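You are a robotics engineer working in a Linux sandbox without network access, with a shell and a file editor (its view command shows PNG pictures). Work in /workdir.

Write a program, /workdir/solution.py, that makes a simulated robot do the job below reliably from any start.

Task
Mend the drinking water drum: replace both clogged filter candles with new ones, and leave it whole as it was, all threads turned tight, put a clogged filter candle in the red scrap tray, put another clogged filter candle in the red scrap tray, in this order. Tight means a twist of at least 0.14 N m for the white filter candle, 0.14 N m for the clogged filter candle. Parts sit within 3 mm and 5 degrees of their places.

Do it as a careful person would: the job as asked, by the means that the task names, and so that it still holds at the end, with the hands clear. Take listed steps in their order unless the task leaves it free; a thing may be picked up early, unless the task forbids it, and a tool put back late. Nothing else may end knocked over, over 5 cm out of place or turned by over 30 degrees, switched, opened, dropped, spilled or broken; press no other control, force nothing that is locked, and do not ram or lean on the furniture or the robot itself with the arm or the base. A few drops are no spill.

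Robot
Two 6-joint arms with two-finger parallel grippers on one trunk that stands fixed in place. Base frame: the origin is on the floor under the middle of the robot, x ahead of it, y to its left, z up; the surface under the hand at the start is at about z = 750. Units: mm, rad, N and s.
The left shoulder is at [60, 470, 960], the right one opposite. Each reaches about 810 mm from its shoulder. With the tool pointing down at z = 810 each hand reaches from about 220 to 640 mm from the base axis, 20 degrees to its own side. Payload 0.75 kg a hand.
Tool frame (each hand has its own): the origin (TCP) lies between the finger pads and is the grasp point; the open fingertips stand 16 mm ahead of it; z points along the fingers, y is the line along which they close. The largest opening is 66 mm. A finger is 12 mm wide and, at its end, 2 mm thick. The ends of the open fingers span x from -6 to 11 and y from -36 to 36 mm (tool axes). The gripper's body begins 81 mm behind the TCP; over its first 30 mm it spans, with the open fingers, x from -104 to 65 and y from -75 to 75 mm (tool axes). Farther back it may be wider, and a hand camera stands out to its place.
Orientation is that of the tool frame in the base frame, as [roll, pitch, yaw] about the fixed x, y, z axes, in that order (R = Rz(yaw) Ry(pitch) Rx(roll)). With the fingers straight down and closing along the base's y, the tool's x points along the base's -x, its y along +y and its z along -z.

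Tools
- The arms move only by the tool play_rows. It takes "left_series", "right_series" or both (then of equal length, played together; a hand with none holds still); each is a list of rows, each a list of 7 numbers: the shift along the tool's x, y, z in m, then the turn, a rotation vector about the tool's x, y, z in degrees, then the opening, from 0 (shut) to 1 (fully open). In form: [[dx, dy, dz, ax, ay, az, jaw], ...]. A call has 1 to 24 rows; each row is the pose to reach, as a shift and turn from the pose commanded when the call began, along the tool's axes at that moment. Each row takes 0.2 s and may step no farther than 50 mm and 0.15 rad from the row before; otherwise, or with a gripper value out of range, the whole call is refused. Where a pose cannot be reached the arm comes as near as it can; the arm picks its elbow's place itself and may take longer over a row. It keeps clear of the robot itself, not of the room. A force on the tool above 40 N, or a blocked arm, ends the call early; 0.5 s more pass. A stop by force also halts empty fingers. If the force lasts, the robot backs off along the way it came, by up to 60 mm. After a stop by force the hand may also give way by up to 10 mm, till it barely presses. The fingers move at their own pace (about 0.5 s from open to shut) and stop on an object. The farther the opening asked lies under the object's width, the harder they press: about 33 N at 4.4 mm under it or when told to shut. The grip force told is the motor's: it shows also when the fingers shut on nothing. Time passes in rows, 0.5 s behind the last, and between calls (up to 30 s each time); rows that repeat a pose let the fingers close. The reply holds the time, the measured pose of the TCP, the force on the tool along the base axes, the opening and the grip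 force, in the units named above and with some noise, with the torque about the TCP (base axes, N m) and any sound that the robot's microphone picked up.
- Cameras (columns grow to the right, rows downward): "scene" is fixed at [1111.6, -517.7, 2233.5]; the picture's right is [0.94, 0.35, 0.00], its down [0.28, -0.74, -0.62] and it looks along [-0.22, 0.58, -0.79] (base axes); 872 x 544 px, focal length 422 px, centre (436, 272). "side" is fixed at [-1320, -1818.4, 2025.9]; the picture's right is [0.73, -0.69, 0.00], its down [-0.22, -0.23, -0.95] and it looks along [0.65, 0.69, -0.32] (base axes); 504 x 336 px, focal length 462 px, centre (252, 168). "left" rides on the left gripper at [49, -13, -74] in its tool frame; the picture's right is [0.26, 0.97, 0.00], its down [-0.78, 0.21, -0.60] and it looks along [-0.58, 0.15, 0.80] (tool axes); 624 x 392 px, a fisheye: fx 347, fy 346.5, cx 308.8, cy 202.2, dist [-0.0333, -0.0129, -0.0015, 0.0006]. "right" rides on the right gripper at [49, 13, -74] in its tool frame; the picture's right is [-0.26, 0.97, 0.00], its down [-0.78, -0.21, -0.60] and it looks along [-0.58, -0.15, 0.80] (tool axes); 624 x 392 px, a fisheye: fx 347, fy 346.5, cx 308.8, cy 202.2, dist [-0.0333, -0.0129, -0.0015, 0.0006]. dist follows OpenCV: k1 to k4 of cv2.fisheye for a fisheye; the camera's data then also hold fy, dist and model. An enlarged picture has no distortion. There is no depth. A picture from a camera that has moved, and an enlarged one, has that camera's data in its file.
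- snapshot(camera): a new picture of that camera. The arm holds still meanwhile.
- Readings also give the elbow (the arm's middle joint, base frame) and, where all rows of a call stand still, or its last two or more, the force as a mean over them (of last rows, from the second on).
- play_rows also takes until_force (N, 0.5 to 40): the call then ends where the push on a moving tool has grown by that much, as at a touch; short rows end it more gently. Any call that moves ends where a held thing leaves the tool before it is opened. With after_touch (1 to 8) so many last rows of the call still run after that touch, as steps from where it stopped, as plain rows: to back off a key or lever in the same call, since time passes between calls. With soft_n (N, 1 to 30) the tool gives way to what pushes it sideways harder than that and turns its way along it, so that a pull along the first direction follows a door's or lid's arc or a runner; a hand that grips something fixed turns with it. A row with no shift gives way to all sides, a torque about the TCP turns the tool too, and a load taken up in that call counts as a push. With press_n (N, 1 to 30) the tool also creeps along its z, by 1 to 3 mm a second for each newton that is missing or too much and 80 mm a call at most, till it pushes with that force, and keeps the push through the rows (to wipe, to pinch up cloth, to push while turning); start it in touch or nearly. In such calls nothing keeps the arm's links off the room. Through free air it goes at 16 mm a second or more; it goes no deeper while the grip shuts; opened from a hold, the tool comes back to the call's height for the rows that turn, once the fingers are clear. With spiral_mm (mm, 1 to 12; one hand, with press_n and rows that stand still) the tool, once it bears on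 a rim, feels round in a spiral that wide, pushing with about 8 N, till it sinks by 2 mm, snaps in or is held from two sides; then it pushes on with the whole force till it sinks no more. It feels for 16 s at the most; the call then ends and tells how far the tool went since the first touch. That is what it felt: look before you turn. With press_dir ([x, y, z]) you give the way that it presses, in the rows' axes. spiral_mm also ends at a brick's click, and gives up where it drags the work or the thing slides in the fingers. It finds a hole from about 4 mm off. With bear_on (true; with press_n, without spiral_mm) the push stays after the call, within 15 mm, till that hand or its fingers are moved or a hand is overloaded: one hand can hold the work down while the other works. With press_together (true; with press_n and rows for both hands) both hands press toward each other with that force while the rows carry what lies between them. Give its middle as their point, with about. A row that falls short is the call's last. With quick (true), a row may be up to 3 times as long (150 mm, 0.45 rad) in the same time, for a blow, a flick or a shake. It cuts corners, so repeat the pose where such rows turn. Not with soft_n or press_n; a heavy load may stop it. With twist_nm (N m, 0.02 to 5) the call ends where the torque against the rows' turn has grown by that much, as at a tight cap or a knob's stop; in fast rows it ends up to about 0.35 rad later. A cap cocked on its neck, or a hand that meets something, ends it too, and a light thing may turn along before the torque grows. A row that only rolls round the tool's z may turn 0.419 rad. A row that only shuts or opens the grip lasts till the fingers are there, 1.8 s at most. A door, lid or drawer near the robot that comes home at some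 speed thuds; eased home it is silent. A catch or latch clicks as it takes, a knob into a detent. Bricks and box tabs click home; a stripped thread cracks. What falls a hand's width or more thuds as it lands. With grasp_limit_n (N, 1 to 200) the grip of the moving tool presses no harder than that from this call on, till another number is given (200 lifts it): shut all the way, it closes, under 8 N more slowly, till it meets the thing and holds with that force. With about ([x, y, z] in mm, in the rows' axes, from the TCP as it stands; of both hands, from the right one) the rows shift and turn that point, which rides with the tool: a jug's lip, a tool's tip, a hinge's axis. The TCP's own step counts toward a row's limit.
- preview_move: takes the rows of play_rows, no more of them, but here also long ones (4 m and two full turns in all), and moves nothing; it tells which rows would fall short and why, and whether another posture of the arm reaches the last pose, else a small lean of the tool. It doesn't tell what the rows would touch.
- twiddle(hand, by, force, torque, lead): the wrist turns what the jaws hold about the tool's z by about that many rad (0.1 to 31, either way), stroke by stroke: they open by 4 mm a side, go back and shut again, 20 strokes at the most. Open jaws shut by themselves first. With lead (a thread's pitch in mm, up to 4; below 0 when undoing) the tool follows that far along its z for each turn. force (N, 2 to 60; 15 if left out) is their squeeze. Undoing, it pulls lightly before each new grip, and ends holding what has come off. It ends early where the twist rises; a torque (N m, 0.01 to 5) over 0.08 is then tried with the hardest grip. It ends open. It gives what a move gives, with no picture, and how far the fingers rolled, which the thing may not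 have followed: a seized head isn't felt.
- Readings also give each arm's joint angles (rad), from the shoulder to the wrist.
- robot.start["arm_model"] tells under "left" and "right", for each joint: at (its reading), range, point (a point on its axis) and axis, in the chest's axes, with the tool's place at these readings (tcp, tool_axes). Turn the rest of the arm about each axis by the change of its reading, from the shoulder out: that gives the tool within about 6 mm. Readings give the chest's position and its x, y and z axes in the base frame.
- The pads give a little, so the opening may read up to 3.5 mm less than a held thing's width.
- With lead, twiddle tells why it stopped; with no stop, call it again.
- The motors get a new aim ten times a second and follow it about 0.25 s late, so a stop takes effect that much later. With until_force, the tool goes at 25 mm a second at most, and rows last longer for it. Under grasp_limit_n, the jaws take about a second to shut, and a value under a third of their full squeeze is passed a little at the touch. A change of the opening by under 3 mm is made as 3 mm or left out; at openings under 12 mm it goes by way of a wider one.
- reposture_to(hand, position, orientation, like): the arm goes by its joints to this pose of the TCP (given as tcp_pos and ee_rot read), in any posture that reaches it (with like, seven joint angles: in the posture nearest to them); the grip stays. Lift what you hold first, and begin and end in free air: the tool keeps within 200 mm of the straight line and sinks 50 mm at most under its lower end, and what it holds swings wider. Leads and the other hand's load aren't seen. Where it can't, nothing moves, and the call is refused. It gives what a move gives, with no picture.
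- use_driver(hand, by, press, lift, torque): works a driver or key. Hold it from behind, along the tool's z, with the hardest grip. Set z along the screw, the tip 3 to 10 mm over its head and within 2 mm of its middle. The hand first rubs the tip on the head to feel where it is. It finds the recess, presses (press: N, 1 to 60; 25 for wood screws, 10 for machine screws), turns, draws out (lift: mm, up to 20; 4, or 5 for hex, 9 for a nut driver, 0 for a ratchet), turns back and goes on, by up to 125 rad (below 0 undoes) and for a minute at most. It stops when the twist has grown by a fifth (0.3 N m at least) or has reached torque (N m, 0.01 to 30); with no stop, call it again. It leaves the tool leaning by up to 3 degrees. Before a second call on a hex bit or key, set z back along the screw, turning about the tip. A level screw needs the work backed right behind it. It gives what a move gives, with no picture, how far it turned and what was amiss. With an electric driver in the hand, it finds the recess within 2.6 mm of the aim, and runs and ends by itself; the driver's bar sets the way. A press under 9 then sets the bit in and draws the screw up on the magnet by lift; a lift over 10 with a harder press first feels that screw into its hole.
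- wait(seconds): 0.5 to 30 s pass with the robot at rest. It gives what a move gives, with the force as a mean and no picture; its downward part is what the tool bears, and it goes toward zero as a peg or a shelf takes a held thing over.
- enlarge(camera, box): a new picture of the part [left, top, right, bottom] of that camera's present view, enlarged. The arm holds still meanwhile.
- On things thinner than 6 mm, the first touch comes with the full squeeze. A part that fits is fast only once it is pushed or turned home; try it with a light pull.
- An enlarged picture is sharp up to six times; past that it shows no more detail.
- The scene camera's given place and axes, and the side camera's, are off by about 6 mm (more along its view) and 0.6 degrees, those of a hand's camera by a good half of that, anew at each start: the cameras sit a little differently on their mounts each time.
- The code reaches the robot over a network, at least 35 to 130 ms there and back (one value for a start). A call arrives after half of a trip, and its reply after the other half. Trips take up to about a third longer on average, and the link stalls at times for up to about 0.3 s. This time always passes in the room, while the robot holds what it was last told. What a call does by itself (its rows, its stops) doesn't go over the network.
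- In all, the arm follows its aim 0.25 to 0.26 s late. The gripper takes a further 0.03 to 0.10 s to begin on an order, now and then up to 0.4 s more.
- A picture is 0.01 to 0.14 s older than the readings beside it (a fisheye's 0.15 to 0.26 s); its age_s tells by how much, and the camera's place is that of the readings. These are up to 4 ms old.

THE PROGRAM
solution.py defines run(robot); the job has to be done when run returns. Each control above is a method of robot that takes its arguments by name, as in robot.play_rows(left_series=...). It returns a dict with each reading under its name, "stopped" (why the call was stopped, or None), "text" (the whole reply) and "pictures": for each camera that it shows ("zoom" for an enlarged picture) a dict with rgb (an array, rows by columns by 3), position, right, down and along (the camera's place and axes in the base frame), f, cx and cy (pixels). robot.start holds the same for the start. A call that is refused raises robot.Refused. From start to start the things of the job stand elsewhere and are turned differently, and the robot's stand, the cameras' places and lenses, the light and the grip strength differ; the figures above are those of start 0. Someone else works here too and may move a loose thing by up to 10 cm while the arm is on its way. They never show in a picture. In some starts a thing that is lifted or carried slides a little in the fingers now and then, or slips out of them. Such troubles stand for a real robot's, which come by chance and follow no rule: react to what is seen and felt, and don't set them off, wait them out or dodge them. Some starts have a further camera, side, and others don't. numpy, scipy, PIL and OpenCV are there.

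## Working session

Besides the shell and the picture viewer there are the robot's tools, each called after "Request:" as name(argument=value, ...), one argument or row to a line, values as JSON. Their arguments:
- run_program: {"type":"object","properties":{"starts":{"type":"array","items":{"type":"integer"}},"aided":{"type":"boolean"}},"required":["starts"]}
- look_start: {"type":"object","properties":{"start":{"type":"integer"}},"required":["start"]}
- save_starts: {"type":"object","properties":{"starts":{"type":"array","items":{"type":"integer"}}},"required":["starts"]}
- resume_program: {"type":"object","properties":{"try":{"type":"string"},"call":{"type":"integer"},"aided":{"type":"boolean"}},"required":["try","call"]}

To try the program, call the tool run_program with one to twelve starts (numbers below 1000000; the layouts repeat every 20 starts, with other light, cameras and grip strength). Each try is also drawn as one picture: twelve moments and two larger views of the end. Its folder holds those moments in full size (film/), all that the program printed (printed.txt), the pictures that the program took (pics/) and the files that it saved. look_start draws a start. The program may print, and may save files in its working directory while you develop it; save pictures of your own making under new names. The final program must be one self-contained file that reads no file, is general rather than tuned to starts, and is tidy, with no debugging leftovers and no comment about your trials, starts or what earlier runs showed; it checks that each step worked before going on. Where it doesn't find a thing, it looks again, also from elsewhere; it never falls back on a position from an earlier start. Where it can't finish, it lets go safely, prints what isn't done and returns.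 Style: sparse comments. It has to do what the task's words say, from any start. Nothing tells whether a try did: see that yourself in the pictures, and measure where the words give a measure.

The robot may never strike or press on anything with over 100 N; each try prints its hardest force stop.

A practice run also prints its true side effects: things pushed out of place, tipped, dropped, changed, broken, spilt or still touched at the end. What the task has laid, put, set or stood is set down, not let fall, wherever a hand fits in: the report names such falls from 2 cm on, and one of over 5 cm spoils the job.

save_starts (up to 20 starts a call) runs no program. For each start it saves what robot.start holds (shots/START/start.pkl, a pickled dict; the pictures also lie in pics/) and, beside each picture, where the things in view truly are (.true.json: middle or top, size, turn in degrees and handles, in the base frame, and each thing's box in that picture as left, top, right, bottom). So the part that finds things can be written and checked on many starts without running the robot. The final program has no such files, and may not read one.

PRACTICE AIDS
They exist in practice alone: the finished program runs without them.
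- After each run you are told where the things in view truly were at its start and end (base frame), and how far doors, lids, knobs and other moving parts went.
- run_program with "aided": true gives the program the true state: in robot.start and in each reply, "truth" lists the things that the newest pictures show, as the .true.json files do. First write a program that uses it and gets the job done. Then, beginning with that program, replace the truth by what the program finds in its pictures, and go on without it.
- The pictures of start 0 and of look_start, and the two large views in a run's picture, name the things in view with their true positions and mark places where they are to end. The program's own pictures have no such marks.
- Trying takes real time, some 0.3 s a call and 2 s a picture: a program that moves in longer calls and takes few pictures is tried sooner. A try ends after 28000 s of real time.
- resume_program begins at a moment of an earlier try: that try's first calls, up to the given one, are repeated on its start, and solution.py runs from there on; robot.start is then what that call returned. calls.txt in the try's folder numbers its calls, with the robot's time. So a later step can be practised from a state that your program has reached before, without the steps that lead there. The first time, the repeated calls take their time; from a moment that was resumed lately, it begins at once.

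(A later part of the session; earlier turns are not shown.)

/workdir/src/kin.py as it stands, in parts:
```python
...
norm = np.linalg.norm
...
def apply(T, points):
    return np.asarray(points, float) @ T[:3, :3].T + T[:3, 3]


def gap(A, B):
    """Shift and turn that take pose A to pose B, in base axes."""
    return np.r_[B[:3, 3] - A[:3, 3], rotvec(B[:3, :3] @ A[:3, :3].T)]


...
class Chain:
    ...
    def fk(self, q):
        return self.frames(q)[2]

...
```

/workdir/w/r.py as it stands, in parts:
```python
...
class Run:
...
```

```bash
cd /workdir/w && cat > t26.py <<'E'
from r import *
for n in (0,1,2,8,10,19):
    R=Run(f'013_start{n}'); print('start',n)
    for side in ('left','right'):
        last=None
        for e in R.LOG:
            st=e['arms'][side]
            if not st['held']: last=None; continue
            H=st['hold']
            if last is not None and not np.allclose(H,last):
                d=gap(last,H); m=apply(H,60*Z)-apply(last,60*Z)
                if st['held']=='lid': m=apply(H,37*Z)-apply(last,37*Z)
                ang=np.degrees(np.arccos(min(1,H[:3,2]@last[:3,2])))
                if norm(m)>3 or ang>3: print('  ',e['n'],side,st['held'],e['who'][-3:],m.round(1),round(ang,1))
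            last=H
E
python t26.py
```

```text
start 0
   117 left clogged0 ['hand_over', 'go', 'jump'] [ 5.3  1.5 -1. ] 2.2
   126 left clogged0 ['hand_over', 'close_on', 'move'] [ 1.4 -5.   4.8] 0.3
   320 left clogged1 ['hand_over', 'go', 'jump'] [ 4.3 -0.6 -0.3] 1.0
   327 left clogged1 ['hand_over', 'close_on', 'move'] [ 1.6 -4.5  3.8] 0.2
   170 right new0 ['hand_over', 'close_on', 'move'] [ 1.1  3.5 -4. ] 0.5
   371 right new1 ['hand_over', 'close_on', 'move'] [ 1.6  2.5 -2.2] 0.2
start 1
   120 left clogged0 ['hand_over', 'close_on', 'move'] [ 3.3 -2.9  6.8] 0.8
   122 left clogged0 ['hand_over', 'close_on', 'move'] [-3.6  0.8 -2.9] 0.3
   391 left clogged1 ['hand_over', 'go', 'jump'] [-2.7 -1.5 -0.3] 1.4
   400 left clogged1 ['hand_over', 'close_on', 'move'] [ 2.9 -1.9  6.3] 0.7
   402 left clogged1 ['hand_over', 'close_on', 'move'] [-2.9  0.5 -2.3] 0.7
   136 right clogged0 ['lay', 'go', 'jump'] [ 3.4  0.8 -0.5] 1.0
   188 right new0 ['hand_over', 'close_on', 'move'] [ 2.2  1.5 -1.4] 0.2
start 2
   128 left clogged0 ['hand_over', 'close_on', 'move'] [2.4 2.  2.5] 1.0
   130 left clogged0 ['hand_over', 'close_on', 'move'] [-3.5  0.3 -1.8] 1.0
   170 right new0 ['hand_over', 'go', 'jump'] [-0.4  0.9  0.1] 3.1
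   179 right new0 ['hand_over', 'close_on', 'move'] [-6.4 -5.4  2.7] 0.7
   181 right new0 ['hand_over', 'close_on', 'move'] [ 4.3  5.2 -3.4] 0.3
   437 right new1 ['hand_over', 'close_on', 'move'] [-6.  -4.9  3.7] 0.9
   439 right new1 ['hand_over', 'close_on', 'move'] [ 5.6  2.9 -2.9] 0.6
start 8
   126 left clogged0 ['hand_over', 'go', 'jump'] [ 3.3 -0.3 -1.2] 2.7
   132 left clogged0 ['hand_over', 'close_on', 'move'] [ 5.6 -1.6  7.2] 6.3
   200 left new0 ['logged', 'put_in', 'move'] [ 2.  -0.1  3.5] 3.0
   323 left clogged1 ['hand_over', 'go', 'jump'] [-4.2  2.7 -0.1] 1.0
   416 left new1 ['logged', 'put_in', 'move'] [-1.3  0.2 -0.2] 3.2
   180 right new0 ['hand_over', 'close_on', 'move'] [ 1.3  1.4 -3.6] 0.3
   379 right new1 ['hand_over', 'close_on', 'move'] [-6.9 -4.   1.2] 0.5
   381 right new1 ['hand_over', 'close_on', 'move'] [ 4.6  3.1 -2.9] 0.5
start 10
   128 left clogged0 ['hand_over', 'go', 'jump'] [  3.2 -11.   -1.3] 5.2
   136 left clogged0 ['hand_over', 'close_on', 'move'] [ 8.4 -1.3  2.8] 9.8
   139 left clogged0 ['hand_over', 'close_on', 'move'] [-3.   0.4 -1.8] 0.4
   470 left clogged1 ['hand_over', 'go', 'jump'] [-9.1 -1.9 -0.2] 1.3
   479 left clogged1 ['hand_over', 'close_on', 'move'] [3.7 2.8 3.6] 6.8
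   491 right clogged1 ['lay', 'go', 'jump'] [ 3.8  1.2 -0.2] 0.5
   521 right new1 ['hand_over', 'close_on', 'move'] [-3.4 -0.3 -0.7] 2.4
start 19
   128 left clogged0 ['hand_over', 'go', 'jump'] [-2.4  2.   0.2] 0.5
   134 left clogged0 ['hand_over', 'close_on', 'move'] [-0.2  1.7  3.4] 0.4
   323 left clogged1 ['hand_over', 'go', 'jump'] [-2.6  2.7  0.1] 0.3
   330 left clogged1 ['hand_over', 'close_on', 'move'] [0.1 1.  3.1] 0.2
```

```bash
cd /workdir/w && cat > t27.py <<'E'
from r import *
for n in (8,2,19):
    R=Run(f'013_start{n}'); print('start',n, R.job.left.chain.sign); a=R.job.left; k=0
    for e in R.LOG:
        if e['name']=='snapshot' or not('snug' in e['who'] or 'screw_home' in e['who'] and e['sockets'][0][1]<1.5 and 'turn' in e['who']): continue
        q=np.array(e['r']['left_joint angles'])[a.chain.live]; M=np.array(e['r']['left_ft_torque']); st=e['arms']['left']
        print(e['n'],e['who'][-2:],'q5 %.3f cmd_before %.3f'%(q[5],st['command'][5]),'M',M,'read axis %.2f'%(-M@a.chain.fk(q)[:3,2]),'true axis %.2f'%(-M@a.chain.fk(q+st['error'][:6])[:3,2]),'rows',len(e['kw']['left_series']),e['r']['stopped'] and e['r']['stopped'][:22])
        k+=1
        if k>27: break
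E
python t27.py
```

```text
start 8 [-1.  1.  1. -1.  1. -1.]
246 ['turn', 'press'] q5 -2.649 cmd_before -2.648 M [ 0.6   0.17 -0.13] read axis -0.09 true axis -0.12 rows 2 None
247 ['turn', 'roll'] q5 -2.944 cmd_before -2.648 M [ 0.7   0.11 -0.12] read axis -0.08 true axis -0.11 rows 11 None
248 ['turn', 'press'] q5 -2.948 cmd_before -2.950 M [-0.26 -0.36  0.07] read axis 0.03 true axis 0.06 rows 2 None
249 ['turn', 'grip'] q5 -2.946 cmd_before -2.950 M [-0.1  -0.12  0.05] read axis 0.04 true axis 0.05 rows 2 None
250 ['turn', 'roll'] q5 2.934 cmd_before -2.950 M [-0.02 -0.33  0.  ] read axis -0.03 true axis -0.00 rows 15 None
251 ['shut', 'grip'] q5 2.946 cmd_before 2.950 M [-0.11 -0.05  0.06] read axis 0.05 true axis 0.06 rows 2 None
252 ['turn', 'press'] q5 2.946 cmd_before 2.950 M [ 0.34  0.35 -0.15] read axis -0.11 true axis -0.14 rows 2 None
253 ['turn', 'roll'] q5 2.288 cmd_before 2.950 M [-0.32 -0.43 -0.15] read axis -0.20 true axis -0.16 rows 24 stopped in row 24 (lef
254 ['snug', 'press'] q5 2.288 cmd_before 2.288 M [ 0.21 -0.03 -0.23] read axis -0.22 true axis -0.23 rows 2 None
255 ['snug', 'roll'] q5 2.288 cmd_before 2.288 M [ 0.39  0.29 -0.12] read axis -0.08 true axis -0.11 rows 1 None
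256 ['snug', 'roll'] q5 2.288 cmd_before 2.278 M [0.38 0.02 0.03] read axis 0.05 true axis 0.04 rows 1 None
257 ['snug', 'roll'] q5 2.286 cmd_before 2.268 M [ 0.34 -0.16  0.14] read axis 0.14 true axis 0.15 rows 1 None
258 ['snug', 'roll'] q5 2.276 cmd_before 2.258 M [ 0.34 -0.44  0.17] read axis 0.15 true axis 0.17 rows 1 None
259 ['snug', 'roll'] q5 2.265 cmd_before 2.248 M [ 0.35 -0.5   0.19] read axis 0.16 true axis 0.19 rows 1 None
260 ['snug', 'roll'] q5 2.255 cmd_before 2.238 M [ 0.36 -0.53  0.16] read axis 0.13 true axis 0.16 rows 1 None
261 ['snug', 'roll'] q5 2.246 cmd_before 2.228 M [ 0.42 -0.33  0.13] read axis 0.12 true axis 0.14 rows 1 None
262 ['snug', 'roll'] q5 2.239 cmd_before 2.218 M [ 0.35 -0.49  0.18] read axis 0.15 true axis 0.18 rows 1 None
263 ['snug', 'roll'] q5 2.234 cmd_before 2.208 M [ 0.2  -0.81  0.27] read axis 0.21 true axis 0.27 rows 1 None
264 ['turn', 'press'] q5 2.231 cmd_before 2.198 M [ 0.45 -0.02  0.11] read axis 0.13 true axis 0.12 rows 2 None
265 ['turn', 'roll'] q5 2.100 cmd_before 2.198 M [-0.4  -0.42  0.02] read axis -0.03 true axis 0.01 rows 24 stopped in row 7 (left
266 ['snug', 'press'] q5 2.098 cmd_before 2.100 M [ 0.37 -0.11 -0.12] read axis -0.11 true axis -0.11 rows 2 None
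267 ['snug', 'roll'] q5 2.098 cmd_before 2.100 M [ 0.43 -0.09  0.05] read axis 0.06 true axis 0.06 rows 1 None
268 ['snug', 'roll'] q5 2.098 cmd_before 2.090 M [ 0.5  -0.16  0.18] read axis 0.18 true axis 0.19 rows 1 None
269 ['snug', 'roll'] q5 2.096 cmd_before 2.080 M [ 0.45 -0.27  0.3 ] read axis 0.29 true axis 0.31 rows 1 None
270 ['snug', 'roll'] q5 2.096 cmd_before 2.070 M [ 0.44 -0.49  0.47] read axis 0.44 true axis 0.47 rows 1 None
271 ['snug', 'roll'] q5 2.094 cmd_before 2.060 M [0.44 0.54 0.51] read axis 0.57 true axis 0.52 rows 1 None
272 ['snug', 'roll'] q5 2.094 cmd_before 2.050 M [ 0.32 -0.42  0.11] read axis 0.08 true axis 0.11 rows 1 None
451 ['turn', 'press'] q5 -0.969 cmd_before -0.967 M [-0.27  0.35 -0.07] read axis -0.04 true axis -0.07 rows 2 None
start 2 [-1.  1.  1. -1.  1. -1.]
301 ['turn', 'press'] q5 -2.752 cmd_before -2.755 M [0.33 0.48 0.  ] read axis -0.03 true axis -0.00 rows 2 None
302 ['turn', 'roll'] q5 -2.939 cmd_before -2.755 M [0.37 0.34 0.14] read axis 0.12 true axis 0.14 rows 7 None
303 ['turn', 'press'] q5 -2.946 cmd_before -2.950 M [ 0.25 -0.56  0.05] read axis 0.07 true axis 0.06 rows 2 None
304 ['turn', 'grip'] q5 -2.946 cmd_before -2.950 M [-0.15 -0.41 -0.03] read axis -0.01 true axis -0.03 rows 2 None
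305 ['turn', 'roll'] q5 2.937 cmd_before -2.950 M [-0.22 -0.18  0.01] read axis 0.02 true axis 0.01 rows 15 None
306 ['shut', 'grip'] q5 2.946 cmd_before 2.950 M [ 0.12 -0.35 -0.01] read axis 0.00 true axis -0.00 rows 2 None
307 ['turn', 'press'] q5 2.946 cmd_before 2.950 M [-0.21  0.33 -0.01] read axis -0.02 true axis -0.02 rows 2 None
308 ['turn', 'roll'] q5 2.400 cmd_before 2.950 M [ 0.12 -0.48 -0.13] read axis -0.11 true axis -0.12 rows 24 stopped in row 20 (lef
309 ['snug', 'press'] q5 2.400 cmd_before 2.400 M [ 0.16  0.6  -0.05] read axis -0.08 true axis -0.05 rows 2 None
310 ['snug', 'roll'] q5 2.400 cmd_before 2.400 M [-0.43 -0.38 -0.06] read axis -0.04 true axis -0.06 rows 1 None
311 ['snug', 'roll'] q5 2.400 cmd_before 2.390 M [-0.46 -0.44  0.13] read axis 0.16 true axis 0.13 rows 1 None
312 ['snug', 'roll'] q5 2.391 cmd_before 2.380 M [-0.25 -0.08  0.17] read axis 0.18 true axis 0.17 rows 1 None
313 ['snug', 'roll'] q5 2.382 cmd_before 2.370 M [0.21 0.64 0.12] read axis 0.09 true axis 0.12 rows 1 None
314 ['snug', 'roll'] q5 2.377 cmd_before 2.360 M [-0.46 -0.28  0.17] read axis 0.19 true axis 0.16 rows 1 None
315 ['snug', 'roll'] q5 2.361 cmd_before 2.350 M [-0.44 -0.47  0.09] read axis 0.12 true axis 0.09 rows 1 None
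316 ['snug', 'roll'] q5 2.354 cmd_before 2.340 M [-0.47 -0.52  0.15] read axis 0.18 true axis 0.15 rows 1 None
317 ['snug', 'roll'] q5 2.349 cmd_before 2.330 M [0.26 0.51 0.19] read axis 0.16 true axis 0.19 rows 1 None
318 ['snug', 'roll'] q5 2.330 cmd_before 2.320 M [ 0.12 -0.41  0.16] read axis 0.18 true axis 0.17 rows 1 None
319 ['turn', 'press'] q5 2.330 cmd_before 2.310 M [ 0.15 -0.03  0.16] read axis 0.16 true axis 0.16 rows 2 None
320 ['turn', 'roll'] q5 2.112 cmd_before 2.310 M [ 0.14 -0.34 -0.09] read axis -0.08 true axis -0.08 rows 24 stopped in row 9 (left
321 ['snug', 'press'] q5 2.112 cmd_before 2.112 M [-0.02  0.05 -0.08] read axis -0.08 true axis -0.08 rows 2 None
322 ['snug', 'roll'] q5 2.112 cmd_before 2.112 M [0.01 0.14 0.01] read axis 0.00 true axis 0.01 rows 1 None
323 ['snug', 'roll'] q5 2.112 cmd_before 2.102 M [0.1  0.19 0.12] read axis 0.11 true axis 0.12 rows 1 None
324 ['snug', 'roll'] q5 2.112 cmd_before 2.092 M [0.29 0.53 0.27] read axis 0.24 true axis 0.27 rows 1 None
325 ['snug', 'roll'] q5 2.101 cmd_before 2.082 M [0.26 0.51 0.31] read axis 0.28 true axis 0.31 rows 1 None
326 ['snug', 'roll'] q5 2.094 cmd_before 2.072 M [0.25 0.44 0.31] read axis 0.29 true axis 0.31 rows 1 None
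327 ['snug', 'roll'] q5 2.084 cmd_before 2.062 M [0.26 0.37 0.33] read axis 0.31 true axis 0.33 rows 1 None
328 ['snug', 'roll'] q5 2.068 cmd_before 2.052 M [0.17 0.21 0.32] read axis 0.31 true axis 0.32 rows 1 None
start 19 [-1.  1.  1. -1.  1. -1.]
260 ['turn', 'press'] q5 -2.951 cmd_before -2.950 M [ 0.12  0.22 -0.01] read axis 0.01 true axis -0.01 rows 2 None
261 ['turn', 'grip'] q5 -2.951 cmd_before -2.950 M [0.04 0.22 0.02] read axis 0.03 true axis 0.02 rows 2 None
262 ['turn', 'roll'] q5 2.943 cmd_before -2.950 M [-0.11 -0.1   0.02] read axis 0.01 true axis 0.02 rows 15 None
263 ['shut', 'grip'] q5 2.951 cmd_before 2.950 M [ 0.04  0.55 -0.05] read axis -0.04 true axis -0.06 rows 2 None
264 ['turn', 'press'] q5 2.951 cmd_before 2.950 M [ 0.   -0.41  0.  ] read axis -0.01 true axis 0.01 rows 2 None
265 ['turn', 'roll'] q5 2.864 cmd_before 2.950 M [0.34 0.12 0.05] read axis 0.08 true axis 0.06 rows 1 None
266 ['turn', 'press'] q5 2.857 cmd_before 2.855 M [ 0.32  0.   -0.05] read axis -0.02 true axis -0.04 rows 2 None
267 ['turn', 'roll'] q5 2.145 cmd_before 2.855 M [ 0.3  -0.32  0.08] read axis 0.11 true axis 0.10 rows 24 None
268 ['turn', 'roll'] q5 1.710 cmd_before 2.141 M [-0.13 -0.79 -0.09] read axis -0.12 true axis -0.08 rows 24 stopped in row 17 (lef
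269 ['snug', 'press'] q5 1.712 cmd_before 1.710 M [-0.13 -0.32 -0.17] read axis -0.19 true axis -0.17 rows 2 None
270 ['snug', 'roll'] q5 1.712 cmd_before 1.710 M [ 0.07 -0.47 -0.06] read axis -0.06 true axis -0.05 rows 1 None
271 ['snug', 'roll'] q5 1.712 cmd_before 1.700 M [ 0.03 -0.63  0.1 ] read axis 0.09 true axis 0.11 rows 1 None
272 ['snug', 'roll'] q5 1.710 cmd_before 1.690 M [-0.04 -0.75  0.23] read axis 0.21 true axis 0.24 rows 1 None
273 ['snug', 'roll'] q5 1.710 cmd_before 1.680 M [-0.01 -0.86  0.35] read axis 0.33 true axis 0.37 rows 1 None
274 ['snug', 'roll'] q5 1.710 cmd_before 1.670 M [-0.08 -0.94  0.48] read axis 0.45 true axis 0.50 rows 1 None
275 ['snug', 'roll'] q5 1.710 cmd_before 1.660 M [ 0.02 -0.69 -0.15] read axis -0.16 true axis -0.13 rows 1 None
438 ['turn', 'press'] q5 -0.956 cmd_before -0.957 M [0.11 0.47 0.02] read axis 0.04 true axis 0.01 rows 2 None
439 ['turn', 'roll'] q5 -2.937 cmd_before -0.957 M [-0.11 -0.21  0.08] read axis 0.07 true axis 0.08 rows 5 None
440 ['turn', 'press'] q5 -2.950 cmd_before -2.950 M [ 0.2   0.27 -0.08] read axis -0.06 true axis -0.08 rows 2 None
441 ['turn', 'grip'] q5 -2.950 cmd_before -2.950 M [ 0.16  0.27 -0.06] read axis -0.04 true axis -0.06 rows 2 None
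442 ['turn', 'roll'] q5 2.939 cmd_before -2.950 M [ 0.1   0.31 -0.07] read axis -0.05 true axis -0.07 rows 15 None
443 ['shut', 'grip'] q5 2.944 cmd_before 2.950 M [ 0.29 -0.07 -0.01] read axis 0.00 true axis -0.01 rows 2 None
444 ['turn', 'press'] q5 2.946 cmd_before 2.950 M [ 0.06  0.35 -0.02] read axis -0.01 true axis -0.03 rows 2 None
445 ['turn', 'roll'] q5 -2.936 cmd_before 2.950 M [-0.1   0.02  0.01] read axis 0.01 true axis 0.01 rows 15 None
446 ['turn', 'press'] q5 -2.948 cmd_before -2.950 M [-0.21 -0.43  0.08] read axis 0.05 true axis 0.09 rows 2 None
447 ['turn', 'grip'] q5 -2.948 cmd_before -2.950 M [-0.09 -0.29  0.06] read axis 0.05 true axis 0.06 rows 2 None
448 ['turn', 'roll'] q5 2.944 cmd_before -2.950 M [ 0.03 -0.21 -0.07] read axis -0.08 true axis -0.07 rows 15 None
449 ['shut', 'grip'] q5 2.950 cmd_before 2.950 M [ 0.37 -0.11  0.01] read axis 0.02 true axis 0.01 rows 2 None
```

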